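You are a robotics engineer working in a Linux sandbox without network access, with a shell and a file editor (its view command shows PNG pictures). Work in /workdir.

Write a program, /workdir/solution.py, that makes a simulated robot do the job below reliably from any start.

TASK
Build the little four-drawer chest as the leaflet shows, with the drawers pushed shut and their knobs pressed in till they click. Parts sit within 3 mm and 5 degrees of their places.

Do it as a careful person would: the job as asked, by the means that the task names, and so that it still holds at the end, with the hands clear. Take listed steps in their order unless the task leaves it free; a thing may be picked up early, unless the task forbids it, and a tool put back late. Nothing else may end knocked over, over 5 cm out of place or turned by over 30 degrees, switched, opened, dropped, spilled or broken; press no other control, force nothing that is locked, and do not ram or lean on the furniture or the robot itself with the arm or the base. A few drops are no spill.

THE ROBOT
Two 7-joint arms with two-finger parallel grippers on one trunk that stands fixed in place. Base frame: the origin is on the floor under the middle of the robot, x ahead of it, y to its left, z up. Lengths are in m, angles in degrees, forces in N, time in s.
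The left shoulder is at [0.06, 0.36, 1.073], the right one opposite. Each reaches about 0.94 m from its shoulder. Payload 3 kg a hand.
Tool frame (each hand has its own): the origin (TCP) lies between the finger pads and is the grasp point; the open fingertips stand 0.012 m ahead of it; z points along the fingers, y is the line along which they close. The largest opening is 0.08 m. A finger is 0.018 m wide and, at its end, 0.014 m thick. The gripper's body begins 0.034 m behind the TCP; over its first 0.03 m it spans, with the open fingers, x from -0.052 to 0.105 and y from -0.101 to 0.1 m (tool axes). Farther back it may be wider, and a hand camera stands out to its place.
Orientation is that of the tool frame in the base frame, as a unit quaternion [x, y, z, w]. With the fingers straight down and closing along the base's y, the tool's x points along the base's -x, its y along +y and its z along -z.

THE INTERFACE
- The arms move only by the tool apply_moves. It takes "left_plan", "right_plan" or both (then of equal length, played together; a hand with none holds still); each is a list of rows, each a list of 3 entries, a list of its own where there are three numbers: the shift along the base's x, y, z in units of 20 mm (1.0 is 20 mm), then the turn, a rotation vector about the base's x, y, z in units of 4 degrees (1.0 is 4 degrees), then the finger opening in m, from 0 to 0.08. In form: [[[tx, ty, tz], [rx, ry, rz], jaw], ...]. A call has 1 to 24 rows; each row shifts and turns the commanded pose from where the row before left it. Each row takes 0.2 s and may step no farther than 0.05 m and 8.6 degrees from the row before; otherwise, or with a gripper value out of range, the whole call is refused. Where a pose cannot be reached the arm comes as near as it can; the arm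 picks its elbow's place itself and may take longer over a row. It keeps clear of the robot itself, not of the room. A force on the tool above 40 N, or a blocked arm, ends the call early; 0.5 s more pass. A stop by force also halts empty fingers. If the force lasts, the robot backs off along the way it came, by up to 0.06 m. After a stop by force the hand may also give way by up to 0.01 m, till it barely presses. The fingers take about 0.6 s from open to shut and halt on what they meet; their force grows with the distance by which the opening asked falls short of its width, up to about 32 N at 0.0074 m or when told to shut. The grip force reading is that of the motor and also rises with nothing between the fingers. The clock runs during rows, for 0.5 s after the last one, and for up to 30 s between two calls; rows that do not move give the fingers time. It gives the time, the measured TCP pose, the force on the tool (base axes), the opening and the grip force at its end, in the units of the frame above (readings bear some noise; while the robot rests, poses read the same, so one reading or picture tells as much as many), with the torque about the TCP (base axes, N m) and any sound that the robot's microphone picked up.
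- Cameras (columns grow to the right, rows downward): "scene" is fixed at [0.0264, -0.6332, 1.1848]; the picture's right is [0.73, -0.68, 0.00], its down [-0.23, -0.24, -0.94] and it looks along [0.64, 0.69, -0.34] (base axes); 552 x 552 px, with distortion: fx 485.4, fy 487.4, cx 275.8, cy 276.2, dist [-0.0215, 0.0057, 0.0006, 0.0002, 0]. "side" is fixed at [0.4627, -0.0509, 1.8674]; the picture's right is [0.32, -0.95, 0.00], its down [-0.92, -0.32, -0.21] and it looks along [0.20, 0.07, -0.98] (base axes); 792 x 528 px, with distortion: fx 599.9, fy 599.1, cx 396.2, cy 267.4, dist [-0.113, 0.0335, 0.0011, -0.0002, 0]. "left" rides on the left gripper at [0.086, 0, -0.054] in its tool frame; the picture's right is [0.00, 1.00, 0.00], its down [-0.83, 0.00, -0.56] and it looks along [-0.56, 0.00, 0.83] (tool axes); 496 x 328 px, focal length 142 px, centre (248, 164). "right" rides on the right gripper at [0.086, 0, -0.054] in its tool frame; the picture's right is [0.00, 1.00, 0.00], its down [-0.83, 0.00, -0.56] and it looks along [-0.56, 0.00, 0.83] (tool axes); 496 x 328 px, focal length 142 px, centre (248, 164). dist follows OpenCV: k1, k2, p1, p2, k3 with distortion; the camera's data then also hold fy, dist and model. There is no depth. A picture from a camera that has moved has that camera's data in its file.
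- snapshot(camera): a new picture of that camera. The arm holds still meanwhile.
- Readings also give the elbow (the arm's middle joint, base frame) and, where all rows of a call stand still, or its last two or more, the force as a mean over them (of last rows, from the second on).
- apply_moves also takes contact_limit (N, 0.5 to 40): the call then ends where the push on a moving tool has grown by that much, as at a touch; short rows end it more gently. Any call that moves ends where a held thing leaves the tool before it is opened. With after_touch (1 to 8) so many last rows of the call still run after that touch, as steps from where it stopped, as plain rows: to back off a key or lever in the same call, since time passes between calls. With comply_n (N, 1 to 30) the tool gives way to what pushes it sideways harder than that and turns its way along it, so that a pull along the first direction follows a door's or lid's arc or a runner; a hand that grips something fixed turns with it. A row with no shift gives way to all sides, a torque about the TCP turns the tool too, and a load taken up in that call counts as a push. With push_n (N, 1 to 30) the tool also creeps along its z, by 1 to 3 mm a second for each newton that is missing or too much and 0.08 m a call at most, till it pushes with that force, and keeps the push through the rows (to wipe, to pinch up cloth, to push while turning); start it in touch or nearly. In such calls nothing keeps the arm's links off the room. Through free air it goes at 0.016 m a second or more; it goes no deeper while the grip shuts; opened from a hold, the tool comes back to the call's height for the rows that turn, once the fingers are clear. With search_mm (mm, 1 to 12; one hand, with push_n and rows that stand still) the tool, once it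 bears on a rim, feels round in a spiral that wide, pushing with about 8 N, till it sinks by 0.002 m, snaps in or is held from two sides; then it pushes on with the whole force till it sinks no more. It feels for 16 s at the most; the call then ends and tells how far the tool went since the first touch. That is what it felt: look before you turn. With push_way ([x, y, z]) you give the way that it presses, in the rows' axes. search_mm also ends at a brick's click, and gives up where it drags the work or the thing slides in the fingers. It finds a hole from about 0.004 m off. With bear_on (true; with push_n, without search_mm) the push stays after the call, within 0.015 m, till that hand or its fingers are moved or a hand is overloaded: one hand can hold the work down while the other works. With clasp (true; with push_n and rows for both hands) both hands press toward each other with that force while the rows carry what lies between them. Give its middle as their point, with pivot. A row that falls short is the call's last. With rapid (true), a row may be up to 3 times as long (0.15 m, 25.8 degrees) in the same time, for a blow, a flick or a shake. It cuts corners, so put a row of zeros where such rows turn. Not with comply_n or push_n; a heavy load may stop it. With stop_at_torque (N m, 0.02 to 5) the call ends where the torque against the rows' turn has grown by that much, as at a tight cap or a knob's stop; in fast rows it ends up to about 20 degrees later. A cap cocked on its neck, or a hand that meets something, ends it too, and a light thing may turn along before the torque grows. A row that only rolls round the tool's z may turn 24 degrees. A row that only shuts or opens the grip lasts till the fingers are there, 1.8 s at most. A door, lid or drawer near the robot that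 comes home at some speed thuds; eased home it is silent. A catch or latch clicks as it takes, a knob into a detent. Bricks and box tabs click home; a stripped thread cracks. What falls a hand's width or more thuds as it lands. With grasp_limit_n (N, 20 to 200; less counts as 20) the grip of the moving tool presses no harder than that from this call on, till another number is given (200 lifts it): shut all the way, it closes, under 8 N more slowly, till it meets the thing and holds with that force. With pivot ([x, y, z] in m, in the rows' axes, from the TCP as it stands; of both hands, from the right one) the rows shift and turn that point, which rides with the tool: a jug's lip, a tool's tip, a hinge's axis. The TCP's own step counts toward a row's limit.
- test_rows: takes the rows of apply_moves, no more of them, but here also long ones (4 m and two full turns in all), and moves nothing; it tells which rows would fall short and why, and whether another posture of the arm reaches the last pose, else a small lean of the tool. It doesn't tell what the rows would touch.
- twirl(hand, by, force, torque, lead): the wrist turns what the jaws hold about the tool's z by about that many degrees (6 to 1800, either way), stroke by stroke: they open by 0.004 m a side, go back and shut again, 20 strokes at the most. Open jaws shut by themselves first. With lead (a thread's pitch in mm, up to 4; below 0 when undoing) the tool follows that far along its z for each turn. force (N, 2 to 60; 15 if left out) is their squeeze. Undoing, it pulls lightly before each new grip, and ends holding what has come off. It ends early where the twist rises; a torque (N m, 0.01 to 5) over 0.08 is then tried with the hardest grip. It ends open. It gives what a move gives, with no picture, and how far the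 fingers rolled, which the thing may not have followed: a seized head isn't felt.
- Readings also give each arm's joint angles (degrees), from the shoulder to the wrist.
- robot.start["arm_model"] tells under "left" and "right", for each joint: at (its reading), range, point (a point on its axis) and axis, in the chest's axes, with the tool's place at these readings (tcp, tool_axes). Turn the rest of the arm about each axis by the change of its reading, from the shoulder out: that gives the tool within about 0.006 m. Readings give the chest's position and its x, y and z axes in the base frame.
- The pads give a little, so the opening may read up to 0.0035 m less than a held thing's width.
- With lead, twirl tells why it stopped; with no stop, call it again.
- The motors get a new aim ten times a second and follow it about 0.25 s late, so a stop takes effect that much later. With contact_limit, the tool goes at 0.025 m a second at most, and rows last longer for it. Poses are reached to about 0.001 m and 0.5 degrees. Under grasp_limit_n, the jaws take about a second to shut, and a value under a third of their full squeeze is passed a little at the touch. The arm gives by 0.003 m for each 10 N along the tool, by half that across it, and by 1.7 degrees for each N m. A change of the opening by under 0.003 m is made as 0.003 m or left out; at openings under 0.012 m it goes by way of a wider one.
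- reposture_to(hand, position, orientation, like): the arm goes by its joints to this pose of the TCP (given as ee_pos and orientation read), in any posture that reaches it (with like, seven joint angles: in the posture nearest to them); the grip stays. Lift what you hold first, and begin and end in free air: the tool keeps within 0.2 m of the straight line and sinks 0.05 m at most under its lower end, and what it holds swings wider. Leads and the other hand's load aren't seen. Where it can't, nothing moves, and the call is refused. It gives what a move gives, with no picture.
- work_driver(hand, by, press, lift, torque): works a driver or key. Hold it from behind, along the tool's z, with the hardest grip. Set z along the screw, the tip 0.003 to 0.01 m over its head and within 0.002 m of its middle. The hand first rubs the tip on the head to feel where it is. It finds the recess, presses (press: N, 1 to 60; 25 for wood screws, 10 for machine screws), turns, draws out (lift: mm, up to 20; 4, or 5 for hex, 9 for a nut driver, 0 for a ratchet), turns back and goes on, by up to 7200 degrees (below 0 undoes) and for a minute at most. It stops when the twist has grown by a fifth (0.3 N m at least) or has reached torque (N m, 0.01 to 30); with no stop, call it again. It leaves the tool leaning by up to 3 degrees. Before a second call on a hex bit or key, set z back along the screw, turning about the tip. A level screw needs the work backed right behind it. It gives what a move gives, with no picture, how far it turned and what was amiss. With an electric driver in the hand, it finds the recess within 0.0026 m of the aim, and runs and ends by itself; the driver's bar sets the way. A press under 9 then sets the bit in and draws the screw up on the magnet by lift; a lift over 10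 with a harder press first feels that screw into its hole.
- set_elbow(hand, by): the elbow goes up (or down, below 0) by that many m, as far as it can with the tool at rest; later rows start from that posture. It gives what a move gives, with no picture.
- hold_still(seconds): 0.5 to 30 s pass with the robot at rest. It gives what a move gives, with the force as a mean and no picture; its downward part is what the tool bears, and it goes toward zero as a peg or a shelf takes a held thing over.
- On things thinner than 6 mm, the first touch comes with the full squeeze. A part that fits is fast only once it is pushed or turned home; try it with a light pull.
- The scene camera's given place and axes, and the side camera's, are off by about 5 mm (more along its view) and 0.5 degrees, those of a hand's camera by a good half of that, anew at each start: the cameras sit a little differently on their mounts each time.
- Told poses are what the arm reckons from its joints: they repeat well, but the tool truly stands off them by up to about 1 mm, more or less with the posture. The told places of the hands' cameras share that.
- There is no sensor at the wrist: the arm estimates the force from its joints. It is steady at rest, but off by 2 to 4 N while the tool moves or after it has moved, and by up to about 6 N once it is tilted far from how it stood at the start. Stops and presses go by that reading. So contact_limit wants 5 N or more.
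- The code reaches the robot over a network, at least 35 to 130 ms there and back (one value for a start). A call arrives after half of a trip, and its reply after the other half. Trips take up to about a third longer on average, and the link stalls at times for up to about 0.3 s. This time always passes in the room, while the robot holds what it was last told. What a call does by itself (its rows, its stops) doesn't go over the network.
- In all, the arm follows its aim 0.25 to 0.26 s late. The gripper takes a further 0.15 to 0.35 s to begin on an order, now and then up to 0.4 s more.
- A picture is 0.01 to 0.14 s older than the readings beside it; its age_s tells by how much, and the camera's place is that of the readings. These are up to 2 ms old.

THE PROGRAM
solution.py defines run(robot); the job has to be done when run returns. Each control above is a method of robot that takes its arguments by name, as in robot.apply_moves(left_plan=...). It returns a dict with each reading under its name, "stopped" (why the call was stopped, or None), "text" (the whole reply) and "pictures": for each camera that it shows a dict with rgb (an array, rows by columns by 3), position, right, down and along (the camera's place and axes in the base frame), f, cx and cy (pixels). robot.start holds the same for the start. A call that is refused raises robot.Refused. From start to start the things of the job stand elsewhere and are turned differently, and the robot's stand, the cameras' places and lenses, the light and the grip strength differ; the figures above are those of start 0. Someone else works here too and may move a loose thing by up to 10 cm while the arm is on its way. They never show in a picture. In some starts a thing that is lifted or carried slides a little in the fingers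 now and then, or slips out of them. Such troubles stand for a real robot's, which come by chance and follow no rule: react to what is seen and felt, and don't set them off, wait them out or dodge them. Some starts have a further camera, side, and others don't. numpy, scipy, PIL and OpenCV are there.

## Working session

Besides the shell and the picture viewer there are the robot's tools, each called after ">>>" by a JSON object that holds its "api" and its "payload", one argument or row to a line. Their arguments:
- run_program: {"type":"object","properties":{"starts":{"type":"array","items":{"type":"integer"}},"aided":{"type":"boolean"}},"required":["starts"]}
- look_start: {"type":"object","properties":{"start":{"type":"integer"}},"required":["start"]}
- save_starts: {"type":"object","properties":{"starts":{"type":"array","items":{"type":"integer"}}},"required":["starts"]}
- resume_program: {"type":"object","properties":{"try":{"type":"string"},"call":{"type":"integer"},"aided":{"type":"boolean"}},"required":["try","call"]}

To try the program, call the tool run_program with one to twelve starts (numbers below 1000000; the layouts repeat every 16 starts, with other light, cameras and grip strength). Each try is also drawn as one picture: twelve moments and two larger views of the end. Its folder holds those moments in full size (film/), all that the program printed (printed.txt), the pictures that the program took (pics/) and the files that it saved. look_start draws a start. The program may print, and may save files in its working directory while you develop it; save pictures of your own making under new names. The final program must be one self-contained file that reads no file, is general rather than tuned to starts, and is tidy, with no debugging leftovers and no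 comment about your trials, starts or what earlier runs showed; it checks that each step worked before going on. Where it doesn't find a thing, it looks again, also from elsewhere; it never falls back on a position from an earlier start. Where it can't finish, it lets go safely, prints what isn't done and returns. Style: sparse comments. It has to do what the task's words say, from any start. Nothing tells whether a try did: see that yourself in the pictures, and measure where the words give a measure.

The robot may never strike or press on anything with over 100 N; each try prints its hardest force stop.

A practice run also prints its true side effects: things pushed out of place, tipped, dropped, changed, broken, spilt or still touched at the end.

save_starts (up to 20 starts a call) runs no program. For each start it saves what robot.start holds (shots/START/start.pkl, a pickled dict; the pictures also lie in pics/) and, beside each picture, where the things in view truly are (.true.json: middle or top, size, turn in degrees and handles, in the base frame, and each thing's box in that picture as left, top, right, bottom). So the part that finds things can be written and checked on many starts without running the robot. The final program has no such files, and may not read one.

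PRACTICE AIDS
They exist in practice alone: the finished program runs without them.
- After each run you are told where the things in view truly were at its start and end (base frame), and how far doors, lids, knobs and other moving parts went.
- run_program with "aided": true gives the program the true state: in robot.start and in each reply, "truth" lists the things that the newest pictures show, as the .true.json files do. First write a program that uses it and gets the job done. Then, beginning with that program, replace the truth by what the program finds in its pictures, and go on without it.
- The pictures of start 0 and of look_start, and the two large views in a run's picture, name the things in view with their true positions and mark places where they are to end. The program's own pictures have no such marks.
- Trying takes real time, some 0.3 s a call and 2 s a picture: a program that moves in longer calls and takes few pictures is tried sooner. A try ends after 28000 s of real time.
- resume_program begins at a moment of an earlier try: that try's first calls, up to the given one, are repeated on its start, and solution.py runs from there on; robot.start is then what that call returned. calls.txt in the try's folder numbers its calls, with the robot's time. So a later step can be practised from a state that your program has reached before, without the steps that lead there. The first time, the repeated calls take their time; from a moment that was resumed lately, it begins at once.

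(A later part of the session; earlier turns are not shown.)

```bash
cd /workdir; cat src/c_parts.py src/e_kin.py src/f_arm.py src/g_world.py
```

```text
# Parts in their own axes: x to the right as seen from the chest's front, y to the back, z up from the foot.
PITCH = 67.3
SLOT_WALLS = [(6.25, PITCH - 6.25, -50.25, 56.25, 14, 22), (PITCH + 6.25, 92, -50.25, 56.25, 14, 22)]
PLINTH = Shape([(-92, 92, -72, 72, 0, 14), (-92, 92, -72, -50.25, 14, 22), (-92, 92, 56.25, 72, 14, 22),
                (-6.25, 6.25, 43.25, 56.25, 14, 22)] + SLOT_WALLS + mirrored(SLOT_WALLS))
SIDE_BOXES = [(-6, 6, -53, 41, 0, 104), (-6, 1, 41, 47.6, 0, 104), (-6, 6, 47.6, 53, 0, 104), (6, 12, -50, 40, 54, 59)]
LEFT_SIDE = Shape(SIDE_BOXES, holes=[(2, (0, -3, 104), 4.25)])
RIGHT_SIDE = Shape(mirrored(SIDE_BOXES), holes=[(2, (0, -3, 104), 4.25)])
MIDDLE = Shape([(-6, 6, -46.5, 46.5, 0, 104), (-12, 12, -43.5, 46.5, 54, 59)])
BACK = Shape([(-65.5, 65.5, -3, 3, 0, 95.5)])
DOWEL = Shape(rods=[(2, (0, 0, 15), 4, 13.9), (2, (0, 0, 15), 2.9, 15)])
DOWEL_HOLE = Shape(holes=[(2, (0, 0, 14.1), 4.25)], wires=[((x, -35, 14.1), (x, 35, 14.1)) for x in (-6, 6)])
TOP = Shape([(-86, 86, -60, 60, 0, 14)], rods=[(0, (0, 0, 31), 7, 39)],
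            holes=[(2, (-PITCH, 0, 14), 4.25), (2, (PITCH, 0, 14), 4.25)])
DRAWER_WALL = [(22.5, 27, -37.5, 46.5, 0, 43.5)]
DRAWER = Shape([(-27, 27, -46.5, -37.5, 0, 43.5), (-22.5, 22.5, 42, 46.5, 0, 40.5), (-22.5, 22.5, -37.5, 42, 0, 4)]
               + DRAWER_WALL + mirrored(DRAWER_WALL), holes=[(1, (0, -46.5, 22), 3)])
KNOB = Shape(rods=[(1, (0, -6.7, 0), 9, 6), (1, (0, 2.3, 0), 5, 3), (1, (0, 9, 0), 3, 3.7)])
KNOB_CORE = np.mgrid[-5:6:2.5, -11:3:2.5, 0:1].reshape(3, -1).T * MM

RAILS = [(x + a, x + b, -123, -44, 9, 35) for x in (-99, -34, 31.5) for a, b in ((-12, -6.5), (6.5, 12))]
RACK = Shape([(-144, 145, -155, 155, 0, 9), (94, 130, 30, 130, 9, 21), (98, 103, -115, -25, 9, 35.5),
              (109.6, 114.6, -115, -25, 9, 35.5)] + RAILS, step=4)
BOARD = Shape([(-138, 138, -123.5, 123.5, 0, 9)], step=4)
BENCH = Shape([(-25, 600, -650, 650, -40, 0)], step=8)
COLUMNS = (-109.5, -36.5, 36.5, 109.5)

# ---------------------------------------------------------------- kinematics

class Chain:
    """An arm's joints, from the robot's own arm model."""

    def __init__(self, model, chest):
        self.points = move(chest, np.array(model["point"]))
        self.axes = unit(np.array(model["axis"])) @ chest[:3, :3].T
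        self.zero = np.radians(model["at"])
        self.limits = np.radians(model["range"])
        self.tool = chest @ frame(model["tcp"], Rotation.from_matrix(np.array(model["tool_axes"]).T).as_matrix())
        self.shoulder = self.points[1]
        self.cross = np.array([np.cross(np.eye(3), a) for a in self.axes])

    def forward(self, q):
        """For postures (n, 7) in radians: the tool's axes and place, and each joint's point and axis."""
        R, p = np.tile(np.eye(3), (len(q), 1, 1)), np.zeros((len(q), 3))
        points, axes = [], []
        for point, axis, K, a in zip(self.points, self.axes, self.cross, (q - self.zero).T[..., None, None]):
            points.append(R @ point + p)
            axes.append(R @ axis)
            R = R @ (np.eye(3) + np.sin(a) * K + (1 - np.cos(a)) * (K @ K))
            p = points[-1] - R @ point
        return R @ self.tool[:3, :3], R @ self.tool[:3, 3] + p, np.stack(points, 1), np.stack(axes, 1)

    def solve(self, T, q, rounds):
        """Postures near q (n, 7) that reach T, eased off the joints' limits, and which of them do."""
        low, high = self.limits[:, 0] + 0.45, self.limits[:, 1] - 0.45
        for left in range(rounds, -7, -1):
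            R, p, points, axes = self.forward(q)
            error = np.c_[T[:3, 3] - p, 0.3 * Rotation.from_matrix(T[:3, :3] @ R.transpose(0, 2, 1)).as_rotvec()]
            size = np.linalg.norm(error, axis=1)
            if left == -6 or left < 3 and ((size < 1e-3) | (size > 0.02)).all():
                return q, size < 2e-3, points
            J = np.concatenate([np.cross(axes, p[:, None] - points), 0.3 * axes], 2)
            ease = 0.1 * (np.clip(q, low, high) - q - 0.1 * q * (np.arange(7) == 2))[:, None] * (left > 2)
            error = error * np.minimum(1, 0.12 / (size + 1e-9))[:, None] - (ease @ J)[:, 0]
            step = J @ np.linalg.solve(J.transpose(0, 2, 1) @ J + 2e-4 * np.eye(6), error[..., None])
            q = np.clip(q + step[..., 0] + ease[:, 0], *self.limits.T)

    @staticmethod
    def swing(points):
        """How far the elbow stands to one side, from the joints' points."""
        shoulder, elbow, wrist = points[:, 1], points[:, 3], points[:, 5]
        return np.abs(((elbow - shoulder) * unit(np.cross(UP, wrist - shoulder))).sum(1))

    def margin(self, q):
        """Degrees left to the nearest joint limit or to the stretched elbow."""
        return np.degrees(np.minimum(np.minimum(q - self.limits[:, 0], self.limits[:, 1] - q).min(1),
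                                     q[:, 3] - np.radians(27)))


# ---------------------------------------------------------------- arms

OPEN = 0.08
DOWN = np.diag([-1.0, 1.0, -1.0, 1.0])
NICHE = (-0.59, 0.51)  # the bench's y at which an arm's joints meet the walls


class Trouble(Exception):
    """A step went wrong; missing is the part that has to be looked for again, if any."""

    def __init__(self, message, missing=None):
        super().__init__(message)
        self.missing = missing


def tool_at(p, heading, tilt=0, flip=False):
    """Fingers down, leaning by tilt toward heading; the camera is behind them, or ahead if flipped."""
    return frame(p) @ turn("z", heading) @ turn("y", -tilt) @ turn("z", 180 * flip) @ DOWN


def raised(T, dz):
    return shifted(T, UP * dz)


def at_height(T, z):
    return raised(T, z - T[2, 3])


def sampled(poses, length, degrees):
    """The poses with more of them in between, at most so far apart."""
    dense = [poses[0]]
    for A, B in zip(poses, poses[1:]):
        off, angle = apart(A, B)
        count, d = int(np.ceil(max(off / length, angle / degrees))), between(A, B)
        dense += [nudged(A, d * (i + 1) / count) for i in range(count)]
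    return dense


class Arm:
    def __init__(self, robot, hand, state, bench):
        self.robot, self.hand, self.state, self.bench = robot, hand, state, bench
        chest = frame(state["chest position"], np.array(state["chest axes"]).T)
        self.chain = Chain(state["arm_model"][hand], chest)
        self.eye = Eye(hand)
        self.jaw = OPEN
        self.other = self.held = self.grip_used = None
        self.clicks = 0
        self.aim = self.pose

    def reading(self, name):
        return np.array(self.state[f"{self.hand}_{name}"])

    @property
    def pose(self):
        return frame(self.reading("ee_pos"), Rotation.from_quat(self.reading("orientation")).as_matrix())

    @property
    def force(self):
        return self.reading("wrist_force")

    @property
    def width(self):
        return float(self.reading("gripper_width"))

    @property
    def joints(self):
        return np.radians(self.reading("joint angles"))

    def call(self, control, **arguments):
        try:
            reply = getattr(self.robot, control)(**arguments)
        except self.robot.Refused as refusal:
            self.aim = self.pose
            raise Trouble(f"the robot refused a move: {refusal}")
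        self.state.update(reply)
        off, angle = apart(self.aim, self.pose)
        if reply["stopped"] or "push_n" in arguments or off > 1.3 * MM or angle > 0.7:
            self.aim = self.pose
        self.clicks += bool(re.search("heard:.*(snap|click)", reply["text"]))
        if self.held and ("left the tool" in (reply["stopped"] or "") or self.width < 2 * MM):
            part, self.held = self.held, None
            part.pose, part.hand = self.pose @ part.pose, None
            raise Trouble(f"the {part.name} slipped out of the fingers", part)
        return reply

    def row(self, step):
        return [[float(v) / 0.02 for v in step[:3]], [float(v) / 4 for v in np.degrees(step[3:])], float(self.jaw)]

    def leeway(self, q):
        """For postures (n, 7): how far the arm is from the walls."""
        y = move(inv(self.bench.pose), self.chain.forward(q)[2][:, 2:])[..., 1]
        return np.minimum(y - NICHE[0], NICHE[1] - y).min(1)

    def safe_rows(self, steps):
        """How many of the steps can be played without the elbow drifting to a wall."""
        q, T, doubt = self.joints[None], self.aim, 0
        for count, step in enumerate(steps):
            if step.any():
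                T, before = nudged(T, step), self.leeway(q)[0]
                q = self.chain.solve(T, q, 3)[0]
                doubt += np.linalg.norm(step * (1, 1, 1, 0.25, 0.25, 0.25)) * (0.1 if self.chain.margin(q)[0] > 12 else 0.6)
                if self.leeway(q)[0] < min(doubt, before - 0.5 * MM):
                    return count
        return len(steps)

    def play(self, steps, **options):
        steps, start = steps or [np.zeros(6)], self.aim
        while steps:
            count = self.safe_rows(steps[:24])
            if count < min(3, len(steps)):
                self.call("set_elbow", hand=self.hand, by=0.25)
                count = self.safe_rows(steps[:24])
            if not count:
                raise Trouble(f"the {self.hand} elbow is too near the wall")
            rows, steps = steps[:count], steps[count:]
            self.aim = functools.reduce(nudged, rows, self.aim)
            reply = self.call("apply_moves", **{self.hand + "_plan": [self.row(step) for step in rows]}, **options)
            if reply["stopped"]:
                break
        if apart(start, self.aim)[0] > 0.03:
            self.aim = nudged(self.aim, between(self.aim, self.pose) / 2)
        return reply

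    def steps(self, poses, pace):
        """Eased steps through the poses, each at most pace long."""
        steps, here = [], self.aim
        for T in poses:
            d, here = between(here, T), T
            size = max(np.linalg.norm(d[:3]) / pace, np.degrees(np.linalg.norm(d[3:])) / 8)
            if size < 1e-3 and len(poses) > 1:
                continue
            share = np.ones(max(1, int(np.ceil(size))))
            if len(share) > 1:
                share = np.r_[0.35, share[1:], 0.65, 0.25]
            steps += [d * s for s in share / share.sum()] + [np.zeros(6)] * int(size > 1)
        return steps

    def go(self, *poses, pace=0.04, jaw=None, **options):
        if jaw is not None:
            self.jaw = jaw
        for way in (poses, poses[-1:]):
            reply = self.play(self.steps(way, pace), **options)
            off, angle = apart(self.pose, poses[-1])
            if reply["stopped"] or off > 0.01 or off < 1.3 * MM and angle < 0.7:
                break
        return reply

    def shift(self, d, pace=0.015, **options):
        rows = max(1, int(np.ceil(np.linalg.norm(d) / pace)))
        return self.play([np.r_[d / rows, 0, 0, 0]] * rows, **options)

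    def feel(self, d, limit=6):
        """Moves by d unless the hand touches something first; tells whether it did."""
        return bool(self.shift(d, 0.005, contact_limit=limit)["stopped"])

    def press(self, way, force, rows=4, **options):
        self.rest(rows, push_n=force, push_way=[float(v) for v in way], **options)

    def rest(self, rows=2, **options):
        return self.play([np.zeros(6)] * rows, **options)

    def grip(self, jaw, **options):
        self.jaw = jaw
        self.rest(1, **options)
        return self.width

    def look(self):
        picture = self.robot.snapshot(camera=self.hand)["pictures"][self.hand]
        return View(picture, self.eye, self.width, self.other.pose)

    def raise_elbow(self):
        """Brings the elbow back up if it has drifted to one side."""
        if self.chain.swing(self.chain.forward(self.joints[None])[2])[0] > 0.09:
            self.call("set_elbow", hand=self.hand, by=0.25)

    def can_follow(self, *poses):
        chain = (self.aim,) + poses
        rows = [self.row(between(A, B)) for A, B in zip(chain, poses)]
        try:
            return "fall short" not in self.robot.test_rows(**{self.hand + "_plan": rows})["text"]
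        except self.robot.Refused:
            return False

    def reposture(self, T, like):
        return self.call("reposture_to", hand=self.hand, position=T[:3, 3].tolist(),
                         orientation=Rotation.from_matrix(T[:3, :3]).as_quat().tolist(), like=np.degrees(like).tolist())


def make_arms(robot, bench):
    state = dict(robot.start)
    left, right = (Arm(robot, hand, state, bench) for hand in HANDS)
    left.other, right.other = right, left
    return left, right



# ---------------------------------------------------------------- the bench and what is on it

FACING = turn("z", -90)
GOOD = 0.45
DOWEL_SEATS = [mm(x, 0, 104) for x in (-PITCH, PITCH)]
DRAWER_SEATS = [mm(x, -3.5, z) for z in (22, 73) for x in (-PITCH / 2, PITCH / 2)]
KNOB_SEAT = mm(0, -52, 22)


class Part(Thing):
    """A part of the chest; seat is its pose on the plinth, home its pose on the rack or board that holds it."""

    def __init__(self, name, shape, seat=None, holder=None, home=None):
        super().__init__(name, shape)
        self.seat, self.holder, self.home = seat, holder, home
        self.fitted, self.origin, self.gripped = False, None, None


class World:
    def __init__(self):
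        self.bench, self.leaflet = Thing("bench", BENCH), Thing("leaflet", BENCH)
        self.rack, self.board = rack, board = Thing("rack", RACK), Thing("board", BOARD)
        self.chest = Part("plinth", PLINTH, np.eye(4))
        self.panels = [Part("left side panel", LEFT_SIDE, mm(-PITCH, 3, 14), rack, mm(-99, -82, 9)),
                       Part("right side panel", RIGHT_SIDE, mm(PITCH, 3, 14), rack, mm(31, -82, 9)),
                       Part("middle panel", MIDDLE, mm(0, -3.5, 14), rack, mm(-34, -85, 9)),
                       Part("back panel", BACK, mm(0, 47.3, 22), rack, mm(106, -70, 9) @ turn("z", 90))]
        self.dowels = [Part("dowel", DOWEL) for _ in DOWEL_SEATS]
        self.top = Part("top", TOP, mm(0, 0, 118))
        self.drawers = [Part("drawer", DRAWER, None, board, mm(x, 47, 9)) for x in COLUMNS]
        self.knobs = [Part("knob", KNOB, None, board, mm(x - 0.6, -79, 18)) for x in COLUMNS]
        self.parts = [self.chest, *self.panels, *self.dowels, self.top, *self.drawers, *self.knobs]
        self.walls = joined([(PLINTH, np.eye(4))] + [(part.shape, part.seat) for part in self.panels])
        self.carcass = joined([(self.walls, np.eye(4)), (TOP, self.top.seat)])

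    @property
    def level(self):
        return self.bench.pose[2, 3]

    @property
    def scene(self):
        """Everything with a known pose that can hide something."""
        return [t for t in [self.rack, self.board] + self.parts if t.pose is not None]

    @property
    def fitted(self):
        return [part for part in self.parts if part.fitted]

    def obstacles(self, *but):
        return [t for t in self.scene + [self.bench, self.leaflet] if t.pose is not None and not t.hand and t not in but]

    def ground(self, point):
        """The height of the flat surface under a point."""
        for plate in (self.rack, self.board):
            p = move(inv(plate.pose), point)
            if (np.abs(p[:2]) < plate.shape.high[:2]).all():
                return plate.pose[2, 3] + 9 * MM
        return self.level

    def stood(self, pose, shape):
        """The pose raised or lowered till the shape rests on the surface under its middle."""
        return raised(pose, self.ground(move(pose, shape.middle)) - move(pose, shape.points)[:, 2].min())

    def vacant(self, part, pose, margin=-2.5 * MM):
        core = move(pose, 0.75 * part.shape.points + 0.25 * part.shape.middle)
        return not any(touch(part.shape, pose, t.shape, t.pose, margin)
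                       or t in self.parts and t.shape.distance(move(inv(t.pose), core)).min() == 0
                       for t in self.obstacles(part, self.leaflet, *self.fitted * (part is self.chest)))

    def attach(self, part, seat):
        """Notes the part as fitted. Those of the carcass become one shape with the plinth."""
        part.seat, part.fitted, part.hand = seat, True, None
        if part.holder is not self.board:
            part.pose = None
            built = [(p.shape, p.seat) for p in self.fitted if p.holder is not self.board]
            self.chest.shape = joined([(PLINTH, np.eye(4))] + built)
        self.follow_chest()

    def follow_chest(self):
        for part in self.drawers + self.knobs:
            if part.fitted:
                part.pose = self.chest.pose @ part.seat

    def chart(self, views, scene=()):
        return Chart(views, self.bench.pose, (-0.04, 0.42, -0.56, 0.56), scene=scene)

    def best_views(self, views, thing):
        points, others = move(thing.pose, thing.shape.points[::7]), [t for t in self.scene if t is not thing]
        return sorted(views, key=lambda v: -v.sees(points, others).sum() / apart(v.camera, thing.pose)[0] ** 2)[:4]

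    def choose(self, views, thing, poses, spread=ON_BENCH, enough=GOOD):
        """Gives the thing the best matching of the poses, or none."""
        outcomes = [(0.0, None)]
        for thing.pose in poses:
            fit(self.best_views(views, thing), {thing: spread}, self.scene)
            outcomes.append((thing.match * thing.count / (thing.count + 15), thing.pose))
        thing.match, thing.pose = max(outcomes, key=lambda o: o[0])
        if thing.match < enough:
            thing.pose = None
        return thing.pose is not None

    def find_fixtures(self, views):
        """Finds rack and board, each as one shape with the parts that it holds."""
        chart, found = self.chart(views), []
        for plate in (self.rack, self.board):
            stored = [(part.shape, part.home) for part in self.parts if part.holder is plate]
            loaded = Thing(plate.name, joined([(plate.shape, np.eye(4))] + stored, 3))
            places = chart.scan(loaded.shape, np.eye(4), np.arange(-115, -64, 1.5), np.arange(-16, 9, 4) * MM, 2)
            self.choose(views, loaded, [T for _, T in places], sigmas(20, 20, 5, 0, 0, 10), 0.3)
            found.append(loaded)
        if all(loaded.pose is not None for loaded in found):
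            self.rack.pose, self.board.pose = (loaded.pose for loaded in found)
            self.set_level((self.rack.pose[2, 3] + self.board.pose[2, 3]) / 2)
            return True

    def set_level(self, z):
        self.bench.pose = at_height(self.bench.pose, z)
        for thing in self.scene:
            thing.pose = self.stood(thing.pose, thing.shape) if thing in self.parts else at_height(thing.pose, z)

    def find_leaflet(self, views):
        """The leaflet as steps that lean back from its white foot."""
        chart = Chart(views, self.bench.pose, (0.28, 0.46, -0.56, 0.56), 4 * MM, self.scene)
        light = chart.blend(0, lambda picture: picture.min(2, keepdims=True), 0.1)[..., 0]
        white = ndimage.binary_opening(light > 0.75 * np.percentile(light, 96), iterations=2)
        cells = chart.corner + np.argwhere(white & (white.sum(1, keepdims=True) > 25)) * chart.cell
        if len(cells):
            front, y = cells[:, 0].min(), np.median(cells[:, 1])
            boxes = [(front + 0.3 * z, 0.6, y - 0.33, y + 0.33, z, z + 0.03) for z in np.arange(0, 0.3, 0.03)]
            self.leaflet.shape, self.leaflet.pose = Shape(np.array(boxes) / MM, step=12), self.bench.pose

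    def find_by_edges(self, views, part):
        places = self.chart(views).scan(part.shape, np.eye(4), np.arange(0, 360, 3), (0, 0.009), 12)
        poses = [T for _, T in sorted(places, key=lambda place: -place[0])
                 if abs(self.ground(T[:3, 3]) - T[2, 3]) < 2 * MM and self.vacant(part, T, -5 * MM)]
        poses = [T @ turn("z", a) for T in poses[:3] for a in (0, 180)]
        poses += [T for T in [part.origin] if T is not None and self.vacant(part, T)]
        poses = [T for T in poses if part.pose is None or T[:3, 0] @ part.pose[:3, 0] > 0]
        if self.choose(views, part, poses) and part.shape is PLINTH and self.slot_contrast(views) < 0:
            self.choose(views, part, [part.pose @ turn("z", 180)])
        return part.pose is not None

    def slot_contrast(self, views):
        """The plinth's slots are darker than its face, so this is below 0 if it is taken the wrong way round."""
        spots = np.array([(x + dx, y + dy, 22) for x, y in ((0, -46.7), (-PITCH, 53.2), (PITCH, 53.2))
                          for dx in (-3, 0, 3) for dy in (-1, 0, 1)]) * MM
        slots, faces = (move(self.chest.pose, spots * (a, a, 1)) for a in (1, -1))
        total = count = 0
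        for view in views:
            dark, light = (np.log(view.sample(view.project(p)[None]).mean(2)[0].clip(0) + 5) for p in (slots, faces))
            weight = view.sees(slots + MM * UP, self.scene) * view.sees(faces + MM * UP, self.scene)
            weight = weight / apart(view.camera, self.chest.pose)[0] ** 4
            total, count = total + weight @ (light - dark), count + weight.sum()
        return total / (count + 1e-6)

    def find_dowel(self, views, dowel):
        """Dowels are too thin for a scan of edges: it takes pale spots with a bright top, and fits the edges there."""
        others = [part for part in self.obstacles(dowel) if part in self.parts]
        chart, outcomes = self.chart(views, others), [(0.075, None)]
        for lift in (0, 0.009):
            body = np.minimum(*(chart.blend(lift + z, paleness) for z in (0.018, 0.028)))
            score = cv2.GaussianBlur(np.sqrt(body * chart.blend(lift + 0.03, glint)), (0, 0), 1)
            score -= np.maximum(*(cv2.morphologyEx(score, cv2.MORPH_OPEN, np.ones(n)) for n in ((1, 13), (13, 1))))
            score -= 2 * ndimage.median_filter(score, 15)
            for cell in peaks(score, 7, 20):
                dowel.pose = frame(chart.points(cell, lift)[0])
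                room = min(part.shape.distance(move(inv(part.pose) @ dowel.pose, DOWEL.middle / 2)) for part in others)
                grounds = [self.ground(p) for p in move(dowel.pose, DOWEL.points[::6])]
                if score[tuple(cell)] > 0.09 and room > 5 * MM and np.abs(grounds - dowel.pose[2, 3]).min() < 2 * MM:
                    locate(self.best_views(views, dowel), dowel, sigmas(6, 6, 0, 0, 0, 0), self.scene)
                    worth = score[tuple(cell)] * dowel.match * dowel.count / (dowel.count + 15)
                    if self.vacant(dowel, raised(dowel.pose, 4 * MM), -1.5 * MM):
                        outcomes.append((worth, dowel.pose))
        dowel.match, dowel.pose = max(outcomes, key=lambda o: o[0])
        return dowel.pose is not None

    def find_knob(self, views, knob):
        """Knobs shine too much for a scan of edges: it matches their plan with what has the colour of brass."""
        chart = self.chart(views, [part for part in self.obstacles(knob) if part in self.parts])
        outcomes, yaws = [(0.1, None)], np.arange(0, 360, 7.5)
        grid = np.mgrid[-22:22.1:0.5, -22:22.1:0.5, 0:1].reshape(3, -1).T * MM
        for lift in (0, 0.009):
            brass, scores = chart.blend(lift + 0.009, brassiness)[..., 0], []
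            for yaw in yaws:
                spots = move(turn("z", -yaw), grid)[:, None]
                plan = ((spots > KNOB.solids[..., 0]) & (spots < KNOB.solids[..., 1])).all(2).any(1).reshape(89, 89)
                plan = cv2.GaussianBlur(plan.astype(np.float32), (0, 0), 2)[::4, ::4]
                rim = cv2.dilate(plan, np.ones((7, 7))) - plan
                scores.append(cv2.filter2D(brass, -1, plan / plan.sum() - rim / rim.sum()))
            best = np.max(scores, 0)
            for i, j in peaks(best, 9, 12):
                yaw = yaws[np.argmax([score[i, j] for score in scores])]
                pose = frame(chart.points((i, j), lift + 0.009)[0], self.bench.pose[:3, :3]) @ turn("z", yaw)
                if abs(self.ground(pose[:3, 3]) - self.level - lift) < 2 * MM and self.vacant(knob, pose):
                    outcomes.append((best[i, j], pose))
        knob.match, knob.pose = max(outcomes, key=lambda o: o[0])
        return knob.pose is not None

    def find(self, views, part):
        return {DOWEL: self.find_dowel, KNOB: self.find_knob}.get(part.shape, self.find_by_edges)(views, part)

    def take_stock(self, views, eyes):
        """Finds the parts, then refines them together with the cameras. Returns those not found."""
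        stored = [part for part in self.parts if part.holder]
        for part in stored:
            part.pose = part.holder.pose @ part.home
        for part in (self.chest, self.top):
            self.find_by_edges(views, part)
        for lift in (2, 2, 0):
            free = {thing: sigmas(2, 2, lift, 0, 0, 1) for thing in self.scene}
            fit(views, free | {eye: sigmas(1, 1, 1, 0.3, 0.3, 0.3) for eye in eyes}, reaches=(2, 1.2))
            sunk = [p.pose[2, 3] - self.stood(p.pose, p.shape)[2, 3] for p in self.scene if p in self.parts]
            self.set_level((self.rack.pose[2, 3] + self.board.pose[2, 3]) / 2 + np.median(sunk))
        for dowel in self.dowels:
            self.find_dowel(views, dowel)
        self.find_leaflet(views)
        return [part for part in self.parts if part.pose is None]
```

```bash
cd /workdir; cat src/h_mover.py src/i_seer.py
```

```text
# ---------------------------------------------------------------- moving among the things

REST_POSTURE = np.radians([0, -6, 0, 130, 0, 55, 0])
HAND_BODY = [(-24, 24, -105, 105, -106, -33), (-55, -20, -19, 19, -83, -39), (20, 90, -15, 15, -101, -60),
             (74, 96, -14, 14, -62, -45), (80, 107, -14, 14, -80, -57), (-48, 48, -48, 48, -230, -106)]


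@functools.lru_cache(None)
def hand_shape(jaw_mm):
    j = jaw_mm / 2
    finger = [(-9, 9, j, j + 14.5, -6, 12.4), (-10.5, 10.5, j + 2, j + 20, -14, -6), (-11, 11, j + 6, j + 26, -36, -14)]
    return Shape(finger + [(a, b, -d, -c, e, f) for a, b, c, d, e, f in finger] + HAND_BODY, step=4)


def hand_at(T, jaw):
    return Thing("hand", hand_shape(round(jaw / MM)), T)


def clear(poses, jaw, things, margin=MM, held=None):
    """Whether the hand, and what it holds, keeps off the things at all these poses."""
    movers = [hand_at(np.eye(4), jaw)] + [held] * bool(held)
    return not any(touch(m.shape, T @ m.pose, t.shape, t.pose, margin) for T in poses for m in movers for t in things)


def stretch(arm, T):
    """How far the wrist is from the shoulder with the tool at T."""
    return np.linalg.norm(move(T, (0, 0, -0.21)) - arm.chain.shoulder)


def in_range(arm, poses):
    return all(stretch(arm, T) < 0.81 for T in poses)


class Mover:
    """Picks arms, postures and routes. An option is (arm, the tool poses it has to follow, a note for the caller)."""

    def __init__(self, robot):
        self.robot, self.world = robot, World()
        self.arms = make_arms(robot, self.world.bench)
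        self.steadying = None

    def obstacles(self, arm, *but):
        other = arm.other
        return self.world.obstacles(*but) + [hand_at(other.pose, other.jaw)] * (other is self.steadying)

    def nearest_arms(self, *poses):
        return sorted(self.arms, key=lambda arm: max(np.linalg.norm(T[:3, 3] - arm.chain.shoulder) for T in poses))

    def home(self, arm):
        heading, (x, y, _) = yaw_of(self.world.bench.pose), arm.chain.shoulder
        return flat(x, y, self.world.level + 0.33, heading) @ tool_at((0.35, 0, 0.02), 0)

    def aloft(self, arm, T):
        """A pose over T that has room for a change of posture: high, off the leaflet and not too near the shoulder."""
        bench = self.world.bench.pose
        x, y, _ = move(inv(bench), T[:3, 3])
        if arm.other is self.steadying:
            y = (y + move(inv(bench), self.home(arm)[:3, 3])[1]) / 2
        poses = [frame(move(bench, (x, y, 0.32)), T[:3, :3]) for x in np.arange(min(x, 0.1), 0.2, 0.02)]
        return next((pose for pose in poses if stretch(arm, pose) > 0.27), poses[-1])

    def routes(self, arm, B):
        """Ways to B that keep clear of things: across at the level of either end, or as little above it as may be."""
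        A, things, jaw = arm.pose, self.obstacles(arm), max(arm.jaw, arm.width)
        d, levels = between(A, B), sorted((A[2, 3], B[2, 3]), reverse=True)
        inward, along = self.world.bench.pose[:3, :2].T
        bends = [inward * (inward @ d[:3]), along * (along @ d[:3]), d[:3] / 2 - 0.08 * inward]
        halves = [np.r_[bend, d[3:] / 2] for bend in bends]
        if apart(A, B)[1] > 170:
            halves += [np.r_[bend, d[3:] / 2 - np.pi * unit(d[3:])] for bend in [d[:3] / 2] + bends]
        for margin, low in itertools.product((0.011, 0.002, 0), levels[:1 + int(abs(d[2]) > 0.03)]):
            vias = [[]] + [[nudged(A, half)] for half in halves]
            for z in np.arange(low, max(low + 0.01, self.world.level + 0.42), 0.012):
                if not vias or z > low + 0.01 and not clear([at_height(A, z), at_height(B, z)], jaw, things, 0):
                    break
                blocked = []
                for via in vias:
                    legs = [at_height(T, z) for T in [A, *via, B]]
                    checked = [A] * int(z < A[2, 3]) + legs + [B] * int(z < B[2, 3])
                    if clear(sampled(checked, 0.015, 8), jaw, things, margin, arm.held):
                        yield legs + [B]
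                    else:
                        blocked.append(via)
                vias = blocked

    def route(self, arm, B, may_strain=True):
        """A way to B that the arm can follow, if possible with ease."""
        strained = []
        for way in self.routes(arm, B):
            if self.ease(arm, [arm.pose] + way, arm.joints[None])[0] <= 0:
                strained.append(way)
            elif arm.can_follow(*way):
                return way
        return next((way for way in strained if may_strain and arm.can_follow(*way)), None)

    def try_travel(self, arm, T, jaw=None, may_strain=True):
        way = self.route(arm, T, may_strain)
        if way:
            arm.go(*way, pace=0.03 if arm.held else 0.045, jaw=jaw)
        off, angle = apart(arm.pose, T)
        return off < 0.006 and angle < 3

    def travel(self, arm, T):
        if not (self.try_travel(arm, T) or self.try_travel(arm, T)):
            raise Trouble(f"the {arm.hand} hand did not get to its place")

    def retire(self, arm):
        home = self.home(arm)
        if arm is not self.steadying and apart(arm.pose, home)[0] > 0.03:
            arm.raise_elbow()
            if not self.try_travel(arm, home, may_strain=False) and not arm.held:
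                self.reposture(arm, home, REST_POSTURE)

    def leave_chest(self):
        if self.steadying:
            arm, self.steadying = self.steadying, None
            arm.shift(UP * 0.04, 0.008)
            self.retire(arm)

    def swing_up(self, arm):
        """Lifts the hand by turning the whole arm about its shoulder, which no limit of the wrist can hinder."""
        shoulder, way = arm.chain.shoulder, [arm.pose]
        axis = unit(np.cross(arm.pose[:3, 3] - shoulder, UP))
        step = frame(shoulder, Rotation.from_rotvec(0.06 * axis).as_matrix()) @ frame(-shoulder)
        while way[-1][2, 3] < self.world.level + 0.26 and len(way) < 20:
            way.append(step @ way[-1])
        if clear(way, arm.width, self.obstacles(arm), 0.005) and arm.can_follow(*way):
            return not arm.go(*way)["stopped"]

    def reposture(self, arm, T, like):
        here, home = arm.pose, self.home(arm)[:3, 3]
        places = (home, (home + here[:3, 3]) / 2 + 0.07 * UP)
        starts = [self.aloft(arm, here)] + [frame(p, here[:3, :3]) for p in places]
        try:
            if any(self.try_travel(arm, start, may_strain=False) for start in starts) or self.swing_up(arm):
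                leeway = arm.leeway(np.linspace(arm.joints, like, 9))
                return leeway.min() >= min(0, leeway[0]) and bool(arm.reposture(T, like))
        except Trouble:
            return False

    def ease(self, arm, poses, q):
        """For each posture at the first pose: its least margin, in degrees, while it follows the poses."""
        things = self.world.obstacles(self.world.leaflet)
        worst = np.full(len(q), 25.0)
        for T in sampled(poses, 0.08, 20)[1:] or poses:
            alive = worst > 0
            if not alive.any():
                break
            q = q.copy()
            q[alive], reached, joints = arm.chain.solve(T, q[alive], 5)
            forearm = np.linspace(joints[:, 3], joints[:, 5], 4, axis=1)
            room = np.min([t.shape.distance(move(inv(t.pose), forearm)) for t in things], (0, 2)) - 0.07
            elbow = np.min([joints[:, 3, 2] - arm.chain.shoulder[2] + 0.06, 0.115 - arm.chain.swing(joints),
                            arm.leeway(q[alive]) - 0.01], 0)
            twist = 75 - np.degrees(np.abs(q[alive, 2]))
            worst[alive] = np.min([worst[alive], arm.chain.margin(q[alive]), twist, room * 500, elbow * 200], 0) * reached
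        return worst

    def postures(self, arm, poses):
        """Postures at the first pose from which the arm can follow the poses, the easiest first."""
        if not in_range(arm, poses):
            return []
        seeds = np.random.default_rng(0).uniform(*arm.chain.limits.T, (32, 7)) * (0.3, 0.5, 0.2, 1, 1, 0.8, 1)
        seeds[:, 0] += np.arctan2(*(poses[0][:2, 3] - arm.chain.shoulder[:2])[::-1])
        q, reached, _ = arm.chain.solve(poses[0], seeds, 30)
        q = q[reached & (np.abs(q[:, 2]) < 1.2)]
        ease = self.ease(arm, poses[:1] + poses, q)
        kept = []
        for i in np.argsort(10 * np.abs(q[:, 2]) + 2 * np.abs(q[:, 4]) - ease):
            if ease[i] > 3 and all(np.abs(q[i] - other).max() > 0.5 for other in kept):
                kept.append(q[i])
        return kept

    def can_do(self, arm, poses):
        way = self.route(arm, poses[0])
        return way is not None and arm.can_follow(*way, *poses[1:])

    def choose(self, options):
        """The first option that its arm can follow, after a change of posture if need be; None if there is none."""
        later = []
        for arm in set(self.arms) - {self.steadying}:
            arm.raise_elbow()
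        for option in options:
            arm, poses, _ = option
            if not in_range(arm, poses):
                continue
            levels = (max(arm.pose[2, 3], self.world.level + 0.18), poses[0][2, 3] + 0.03)
            ways = ([arm.pose, at_height(arm.pose, z), at_height(poses[0], z)] + poses for z in levels)
            if any(self.ease(arm, way, arm.joints[None])[0] > 3 for way in ways):
                self.retire(arm.other)
                if self.can_do(arm, poses):
                    return option
            later.append(option)
            if len(later) % 6 == 0 and (option := self.choose_posture(later[-6:])):
                return option
        return self.choose_posture(later[len(later) // 6 * 6:])

    def choose_posture(self, options):
        for option in options:
            arm, poses, _ = option
            high = self.aloft(arm, poses[0])
            for q in [] if arm.held else self.postures(arm, [high] + poses)[:2]:
                self.retire(arm.other)
                if self.reposture(arm, high, q) and self.can_do(arm, poses):
                    return option


# ---------------------------------------------------------------- looking

# Places of the hand over the bench: x, y, z, heading, tilt.
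SURVEY = [(0.14, 0.27, 0.21, 0, 0), (0.17, 0.20, 0.21, -70, 0), (0.17, 0.30, 0.21, 70, 0), (0.22, 0.25, 0.21, 0, 20),
          (0.13, 0.03, 0.21, 0, 0), (0.20, 0.00, 0.19, -50, 15), (0.20, -0.02, 0.19, 50, 15),
          (0.17, -0.20, 0.17, 0, 0), (0.20, -0.19, 0.17, 70, 0), (0.23, -0.30, 0.17, 0, 15), (0.20, -0.34, 0.17, -70, 0)]
STANDING = sigmas(1.5, 1.5, 0.5, 0, 0, 1.5)


class Seer(Mover):
    def views_from(self, places):
        views = []
        for x, y, z, heading, tilt in places:
            poses = [self.world.bench.pose @ tool_at((x, y, z + dz), heading, tilt) for dz in (0, 0.05, 0.1)]
            option = self.choose((arm, [T], None) for T in poses for arm in self.nearest_arms(T)
                                 if arm is not self.steadying and not arm.held
                                 and clear([T], OPEN, self.obstacles(arm), 0.015))
            if option:
                arm, (T,), _ = option
                self.try_travel(arm, T, OPEN)
                views.append(arm.look())
        return views

    def find_bench(self):
        views = [View(self.robot.start["pictures"][arm.hand], arm.eye, arm.width, arm.other.pose) for arm in self.arms]
        for view in views:
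            calibrate_on_fingers(view)
        level = min(arm.chain.shoulder[2] for arm in self.arms) - 0.29
        for bearing in (0, -45, 45):
            mat = find_mat(views, level)
            self.world.bench.pose = turn("z", bearing) @ frame((0.5, 0, level)) if mat is None else mat
            views += self.views_from([(0, -0.1, 0.25, 0, 0), (0.13, 0.1, 0.25, 0, 0)])
            mat = find_mat(views, level)
            if mat is not None:
                self.world.bench.pose = find_mat(views, bench_height(views, mat))
                return
        raise Trouble("the work mat was not found")

    def survey(self):
        world, views = self.world, []
        for offset in ((0, 0, 0, 0, 0), (-0.04, 0.05, 0.02, 0, 0), (0, -0.06, 0, -20, 0)):
            views += self.views_from(np.add(SURVEY, offset))
            if world.find_fixtures(views):
                break
        else:
            raise Trouble("rack and board were not found")
        for part in world.take_stock(views, [arm.eye for arm in self.arms]):
            self.search(part)

    def search(self, part):
        """Looks for a part round the place where it was last known, then all over the bench."""
        rounds, views, last = [SURVEY, np.add(SURVEY, (-0.03, 0.06, -0.04, 20, 0))], [], part.pose
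        if last is not None:
            x, y, _ = move(inv(self.world.bench.pose), last[:3, 3])
            x = np.clip(x, 0.05, 0.22)
            rounds.insert(0, [(x, y, 0.16, heading, 10) for heading in (-60, 0, 60)])
        for places in rounds:
            views += self.views_from(places)
            if self.world.find(views, part):
                return self.world.follow_chest()
            part.pose = last
        raise Trouble(f"the {part.name} was not found")

    def sight(self, view, thing, enough=GOOD):
        """Refines the pose of a thing that stands on something; returns by how much it was off."""
        before, spin = thing.pose, 0 if thing.shape in (DOWEL, KNOB) else 0.03 / thing.shape.radius
        spreads = [sigmas(size, size, 0, 0, 0, min(size * spin, 17)) for size in (7, 25)[:1 + (thing.shape is not DOWEL)]]
        if refine(view, thing, STANDING, spreads, self.world.scene) < enough:
            thing.pose = before
            raise Trouble(f"the {thing.name} is not where it was", thing)
        if thing.shape is DOWEL:
            thing.pose = frame(thing.pose[:3, 3], before[:3, :3])
        self.world.follow_chest()
        return np.linalg.norm(thing.pose[:3, 3] - before[:3, 3])

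    def triangulate(self, arm, view, dowel):
        """One view hardly tells how far away a dowel stands, so the hand rolls aside for a second one."""
        here, level, things = arm.aim, dowel.pose[2, 3], self.obstacles(arm)
        for height, angle in itertools.product((0, 0.03), (80, -80, 45, -45)):
            way = [raised(here, height), raised(here, height) @ turn("z", angle)]
            camera = move(way[1], arm.eye.pose[:3, 3])
            hidden = any(t.shape.hides(move(inv(t.pose), camera), move(inv(t.pose) @ dowel.pose, [DOWEL.middle]))[0]
                         for t in things if t is not dowel)
            if not hidden and clear(sampled(way, 0.015, 9), arm.jaw, things, 0.005) and arm.can_follow(*way):
                arm.go(*way)
                locate([view, arm.look()], dowel, sigmas(6, 6, 2, 0, 0, 0), self.world.scene)
                dowel.pose = at_height(dowel.pose, level)
                return arm.go(way[0], here)

    def sight_held(self, view, part):
        """Measures how the part lies between the fingers, where it may have slid or swung."""
        near = hinged(sigmas(1.2, 0.3, 1.2, 0.3, 0.8, 0.3), part.gripped)
        wide = [hinged(sigmas(x, 0, z, 0, swing, 0), part.gripped) for x, z, swing in ((2, 2, 7), (9, 9, 2))]
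        if part.shape is DOWEL:  # dowel and knob are too small for the picture to tell how far away they are
            near, wide = sigmas(0.3, 0.7, 0.2, 0, 0, 0), []
        elif part.shape is KNOB:
            near, *wide = (sigmas(x, y, 0, 0, 0, 0, part.pose[:3, :3]) for x, y in ((0.3, 1), (0, 6)))
        part.pose = part.gripped
        if refine(view, part, near, wide, self.world.scene) < 0.4:
            part.pose = part.gripped
        elif apart(part.pose, part.gripped)[0] > 2.5 * MM:
            part.gripped = part.pose
```

```bash
cd /workdir; cat src/j_handler.py
```

```text
# ---------------------------------------------------------------- picking up and putting down

# The tool's pose in the part's frame, the opening to come with, the width read when it is held,
# and how far off the middle the open fingers come down.
Grip = namedtuple("Grip", "pose jaw width aside", defaults=[0])
Carry = namedtuple("Carry", "part grip way risk")
FRONT_TILT = 47


def grips(point, headings, tilts, jaw, width, flip=False):
    return [Grip(tool_at(np.array(point) * MM, heading, tilt, flip), jaw * MM, width * MM)
            for tilt in tilts for heading in headings]


PANEL_GRIPS = grips((0, 0, 90), (90, -90), (0, 15, 28), 32, 12)
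BACK_GRIPS = [grip for x in (-34, 34) for grip in grips((x, 0, 87.5), (0, 180), (0, 12), 22, 6)]
DOWEL_GRIPS = [grip._replace(pose=grip.pose @ mm(x, 0, 0)) for tilt, x in ((0, 0), (20, 0), (0, 4), (0, -4), (36, 0))
               for grip in grips((0, 0, 31), range(0, 360, 30), (tilt,), 24, 7)]
TOP_GRIPS = grips((0, 0, 33), (0, 180), (0, 20, 35), 40, 14)
DRAWER_GRIPS = [grip._replace(aside=aside * MM) for jaw, aside in ((59, 0), (59, 1.2), (59, -1.2), (57, 0))
                for grip in grips((0, -43.5, 41), (90,), (FRONT_TILT,), jaw, 54, True)]
KNOB_GRIPS = grips((0, -11, 11), (90,), (FRONT_TILT,), 30, 16.5, True)
SHIFTING_GRIPS = {DRAWER: grips((0, -42, 44), (0, 180), (0, 15), 26, 9),
                  KNOB: grips((0, -6.7, 8.5), (90, -90), (0,), 30, 16.5) + grips((0, 0, 8), (0, 180), (0, 15), 38, 25.4)
                  + grips((0, -6.7, 10.5), (90, -90), (20,), 30, 16.5)}
# Offsets in mm at which a held part feels for its opening: along the finger pads, and across them.
PECKS = [(0, 0), (1.6, 0), (-1.6, 0), (0, 1.3), (0, -1.3), (3.2, 0), (-3.2, 0), (4.8, 0), (-4.8, 0)]


def backed(T, height):
    """The tool drawn back along its fingers till it is so much higher."""
    return shifted(T, T[:3, 2] * height / T[2, 2])


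def taking(part, grip):
    return part.pose @ grip.pose @ frame((0, grip.aside, 0))


def safest_first(options):
    """Puts off the options with little room for the fingers, and even more those that have failed before."""
    later = []
    for option in options:
        if option[2].risk:
            later.append(option)
        else:
            yield option
    yield from sorted(later, key=lambda option: option[2].risk)


def lifted(take):
    """Where the tool takes a thing first: up, and a hand that leans far also back, from under what overhangs it."""
    return backed(raised(take, 0.012), 0.03 * (take[2, 2] > -0.72))


def fingertip(T, jaw=0.0):
    """The lowest point of the fingers, or the middle of their lowest edge."""
    x, y = -np.sign(T[2, :2]) * (np.abs(T[2, :2]) > 0.1)
    return move(T, (0.009 * x, (0.0145 + jaw / 2) * y, 0.0124))


def on_tips(T, jaw=0.0):
    """The tool pose that has the lowest point of its fingers where T has its origin."""
    return shifted(T, T[:3, 3] - fingertip(T, jaw))


def leaning(corner, roll, pitch):
    """A panel's lean that makes one corner of its foot the lowest point."""
    return frame(corner) @ turn("y", np.sign(corner[0]) * roll) @ turn("x", -np.sign(corner[1]) * pitch) @ frame(-corner)


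def misfit(shape, T, seat):
    """How far the lower part of a shape is from its seat, as a share of what is allowed."""
    points = shape.points[shape.points[:, 2] < 0.02]
    return np.abs((move(T, points) - move(seat, points)) / (0.003, 0.003, 0.0025)).max()


class Handler(Seer):
    def __init__(self, robot):
        super().__init__(robot)
        self.misses = []

    def carries(self, parts, grips, ref, way):
        """Options for taking one of the parts along the way, a list of its poses in the frame of ref."""
        for part, grip in itertools.product(parts, grips):
            take, put = taking(part, grip), [ref.pose @ X @ grip.pose for X in way]
            top = max(take[2, 3] + part.shape.high[2] + 0.03, put[0][2, 3])
            poses = [backed(take, 0.045), take, lifted(take), at_height(lifted(take), top), at_height(put[0], top), *put]
            fetching = sampled([take, poses[0], raised(poses[0], 0.08), *poses[:4]], 0.015, 9)
            for arm in self.nearest_arms(take, put[-1]):
                if (arm is not self.steadying and in_range(arm, poses) and clear(fetching, grip.jaw, self.obstacles(arm))
                        and clear(sampled(poses[4:], 0.015, 9), grip.jaw, self.obstacles(arm, part))):
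                    tight = part.shape is DOWEL and not clear(fetching[:4], grip.jaw, self.obstacles(arm, part), 3 * MM)
                    failed = sum(apart(take, T)[0] < 2 * MM and abs(take[:3, 1] @ T[:3, 1]) > 0.99 for T in self.misses)
                    yield arm, poses, Carry(part, grip, way, tight + 2 * failed)

    def fetch(self, options):
        """Picks up the part of the first option that works; returns the arm and the way for it, or None."""
        option = self.choose(safest_first(options))
        if option:
            arm, _, carry = option
            self.grasp(arm, carry.part, carry.grip)
            return arm, carry.way

    def grasp(self, arm, part, grip):
        take = functools.partial(taking, part, grip)
        hover = move(part.pose, part.shape.points)[:, 2].max() - take()[2, 3] + 0.022
        arm.jaw, planned = grip.jaw, part.pose
        self.travel(arm, backed(take(), max(hover + 0.02, 0.045)))
        for _ in range(4):
            view = arm.look()
            moved = self.sight(view, part)
            if np.any(np.greater(apart(planned, part.pose), (0.012, 8))):
                raise Trouble(f"the {part.name} has been moved")
            if moved < 1.5 * MM and arm.pose[2, 3] < take()[2, 3] + hover + 0.01:
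                break
            arm.go(backed(take(), hover), pace=0.02)
        if part.shape is DOWEL:
            self.triangulate(arm, view, part)
            arm.go(backed(take(), hover - 0.006), pace=0.02)
        if arm.feel(between(arm.aim, take())[:3]) and arm.pose[2, 3] > take()[2, 3] + 2.5 * MM:
            self.misses.append(take())
            raise Trouble(f"the fingers met something on their way to the {part.name}", part)
        for tries_left in (1, 0):
            arm.grip(0)
            arm.rest()
            excess = arm.width - grip.width
            if abs(excess) < 3 * MM:
                break
            arm.grip(grip.jaw)
            if excess < 0 or not tries_left:
                self.misses.append(take())
                raise Trouble(f"the fingers missed the {part.name}", part)
            arm.shift(UP * 2 * MM)  # they may have shut on its holder
        arm.grip_used, arm.held, part.origin = grip, part, part.pose
        offset = (inv(arm.pose) @ take())[:3, 3] * (1, 0, 1)
        part.pose = part.gripped = shifted(inv(grip.pose), offset)
        part.hand = arm.hand
        taken = arm.aim
        arm.go(raised(taken, 0.012), lifted(taken), pace=0.008)

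    def release(self, arm, away):
        part, arm.held = arm.held, None
        part.pose, part.hand = arm.pose @ part.pose, None
        arm.grip(arm.grip_used.jaw)
        arm.rest(1)
        arm.shift(away, 0.01)

    def tool_for(self, arm, pose):
        return pose @ inv(arm.held.pose)

    def short(self, arm, pose, way):
        """How far the held part still has to go along the way to get to a pose."""
        return between(arm.pose @ arm.held.pose, pose)[:3] @ way

    def advance(self, arm, pose, limit=6):
        """Moves the held part to a pose, by the hand's true lean, unless it touches something first."""
        reached = frame(arm.aim[:3, 3], arm.pose[:3, :3]) @ arm.held.pose
        return arm.feel(between(reached, pose)[:3], limit)

    def observe(self, arm, ref):
        """Measures the held part and the chest in one picture."""
        view, chest = arm.look(), self.world.chest
        self.sight_held(view, arm.held)
        if arm.held.shape is DRAWER and (arm.grip_used.pose @ arm.held.pose)[2, 3] < -6 * MM:
            raise Trouble("the drawer has slid to the fingertips")
        if arm.held is not self.world.top and self.sight(view, chest, 0.4) > 0.012:  # the top hides it
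            raise Trouble("the chest has been moved")
        if ref is not chest:
            ref.pose, play = chest.pose @ ref.seat, 1.5 if ref.shape is DOWEL_HOLE else 0.7  # a side panel may lean
            fit([view], {ref: sigmas(play, 0.7, 0, 0, 0, 0.5, chest.pose[:3, :3])}, self.world.scene, (2, 1.2))

    def align(self, arm, ref, X, standoff=None):
        """Brings the held part to X in the frame of ref, as the hand's camera sees the two."""
        for look in range(4):
            self.observe(arm, ref)
            goal = self.tool_for(arm, ref.pose @ X)
            off, angle = apart(arm.aim, goal)
            if look and off < MM and angle < 0.4:
                break
            if standoff is not None and (off > 4 * MM or angle > 2):
                arm.go(self.tool_for(arm, ref.pose @ standoff), pace=0.008)
            arm.go(goal, pace=0.008)

    def enter(self, arm, goal, way, depth, sunk):
        """Gets the held part to sink so far into an opening of this depth before the goal; feels for it if need be."""
        aside, start = arm.pose[:3, 1], depth + 0.003
        across, inside = unit(np.cross(aside, way)), depth - sunk
        for a, b in PECKS:
            offset = (a * across + b * aside) * MM
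            if not self.advance(arm, shifted(goal, offset - way * start)):
                self.advance(arm, shifted(goal, offset - way * max(depth - 0.022, -0.004)))
            if self.short(arm, goal, way) > inside:
                arm.press(way, 9, 3)
            if self.short(arm, goal, way) < inside:
                arm.held.pose = arm.held.gripped = shifted(arm.held.pose, -offset @ arm.pose[:3, :3])
                return True
            start = self.short(arm, goal, way) + 0.003
            arm.shift(-way * 0.005)
        self.advance(arm, shifted(goal, -way * inside))
        arm.press(way, 9, 2, search_mm=3)
        return self.short(arm, goal, way) < inside

    def corner_first(self, arm, goal, corner):
        """Dips a corner of the leaning panel into its slot, slides it to the slot's end and side, and rights it."""
        side, end = np.sign(corner[:2])
        stages = [(-2, -2.5, 5, 1.5), (-2, 1, 5, 1.5), (-2, 2, 5, 0), (1.5, 2, 5, 0), (2.5, 2, 0, 0)]
        poses = [goal @ mm(side * x, end * y, 7) @ leaning(corner, roll, pitch) for x, y, roll, pitch in stages]
        arm.go(self.tool_for(arm, raised(poses[0], 0.008)), pace=0.008)
        self.advance(arm, raised(poses[0], -0.005), 5)
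        tools = sampled([self.tool_for(arm, T) for T in poses], 0.002, 1)
        arm.play([between(A, B) for A, B in zip(tools, tools[1:])], push_n=6, push_way=[0, 0, -1])

    def lower(self, arm, seat, depth, corner=None):
        """Lowers the held part into its seat on the chest, which it enters so far above it."""
        part, chest = arm.held, self.world.chest
        ref = Part("hole", DOWEL_HOLE, frame(seat[:3, 3])) if part.shape is DOWEL else chest
        above = raised(seat, depth + 0.018)
        self.travel(arm, self.tool_for(arm, chest.pose @ above))
        for _ in range(3):
            self.align(arm, ref, raised(inv(ref.seat) @ seat, depth + 0.01))
            goal = ref.pose @ inv(ref.seat) @ seat
            if corner is not None:
                self.corner_first(arm, goal, corner)
            elif self.enter(arm, goal, -UP, depth, min(depth / 4, 0.007)) and self.short(arm, goal, -UP) > 2 * MM:
                arm.feel(-UP * (self.short(arm, goal, -UP) + 0.004), 12)
            arm.press(-UP, 12, 3)
            # A part that is well inside is not lifted again, as that would lift its seat too.
            inside = abs(self.short(arm, goal, -UP)) < (0.6 * depth if corner is None else 1.8 * MM)
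            if not inside:
                self.observe(arm, chest)
            if inside or misfit(part.shape, arm.pose @ part.pose, chest.pose @ seat) < 1:
                high = part.shape is DOWEL or self.short(arm, goal, -UP) > 2 * MM
                self.release(arm, UP * 0.04)
                if high:
                    self.tamp(arm, part, goal)
                self.world.attach(part, seat)
                return self.sight(arm.look(), chest, 0.35)
            arm.shift(UP * (depth + 0.012 - self.short(arm, goal, -UP)), 0.006)
        arm.go(self.tool_for(arm, chest.pose @ above), pace=0.008)
        raise Trouble(f"the {part.name} does not go into its seat", chest)

    def tamp(self, arm, part, goal):
        """Pushes a part down to the goal with the shut fingertips, which also feel whether it is there."""
        head = move(goal, (0, 0, part.shape.high[2]))

        def proud():
            return fingertip(arm.pose)[2] - head[2]

        arm.grip(0)
        self.try_travel(arm, tool_at(head + UP * 0.04, yaw_of(arm.aim) + 180))
        arm.go(shifted(arm.aim, (head - fingertip(arm.aim)) * (1, 1, 0)), pace=0.015)
        arm.feel(-UP * (proud() + 0.003))
        arm.press(-UP, 12, 5)
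        if proud() > 1.2 * MM:
            arm.press(-UP, 30, 8, bear_on=True)
            for _ in range(15):
                before = proud()
                arm.call("hold_still", seconds=6)
                if before - proud() < 0.2 * MM:
                    break
        left = proud()
        arm.shift(UP * 0.048, 0.008)
        if left < -5 * MM:
            raise Trouble(f"the {part.name} is not in its seat", part)
        if left > 3 * MM:
            print(f"The {part.name} stands {left / MM:.0f} mm proud of its place.")

    def set_down(self, arm, pose, height=0.018):
        """Sets the held part down by feel, from so high over its place."""
        part = arm.held
        self.travel(arm, self.tool_for(arm, raised(pose, height)))
        self.sight_held(arm.look(), part)
        arm.go(self.tool_for(arm, raised(pose, height)), pace=0.008)
        arm.feel(-UP * (height + 0.008), 5)
        self.release(arm, UP * 0.04)
        part.pose = pose
        self.sight(arm.look(), part)

    def put_back(self, arm):
        """Returns what the hand holds to where it was taken, else sets it down on what is below."""
        part = arm.held
        for alone, height in itertools.product((False, True), (0.06, 0.03, 0.09)):
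            if alone:
                self.leave_chest()
            if self.route(arm, self.tool_for(arm, raised(part.origin, height))):
                return self.set_down(arm, part.origin, height)
        arm.feel(-UP * (move(arm.pose @ part.pose, part.shape.points)[:, 2].min() - self.world.level + 0.005), 5)
        self.release(arm, UP * 0.04)
        raise Trouble(f"the {part.name} could not be put back", part)

    def let_go(self, arm):
        """Frees the hand of what it holds, or draws it back from what it is close to."""
        if arm.held:
            self.put_back(arm)
        elif arm is not self.steadying and not clear([arm.pose], arm.width, self.obstacles(arm), 0.004):
            arm.shift(-arm.pose[:3, 2] * 0.04, 0.01)

    def relocate(self, part, grips, places):
        """Sets the part down at the first of the places that an arm can take it to."""
        bench = self.world.bench
        for T in places:
            taken = self.fetch(self.carries([part], grips, bench, [inv(bench.pose) @ X for X in (raised(T, 0.015), T)]))
            if taken:
                self.set_down(taken[0], T)
                return True
```

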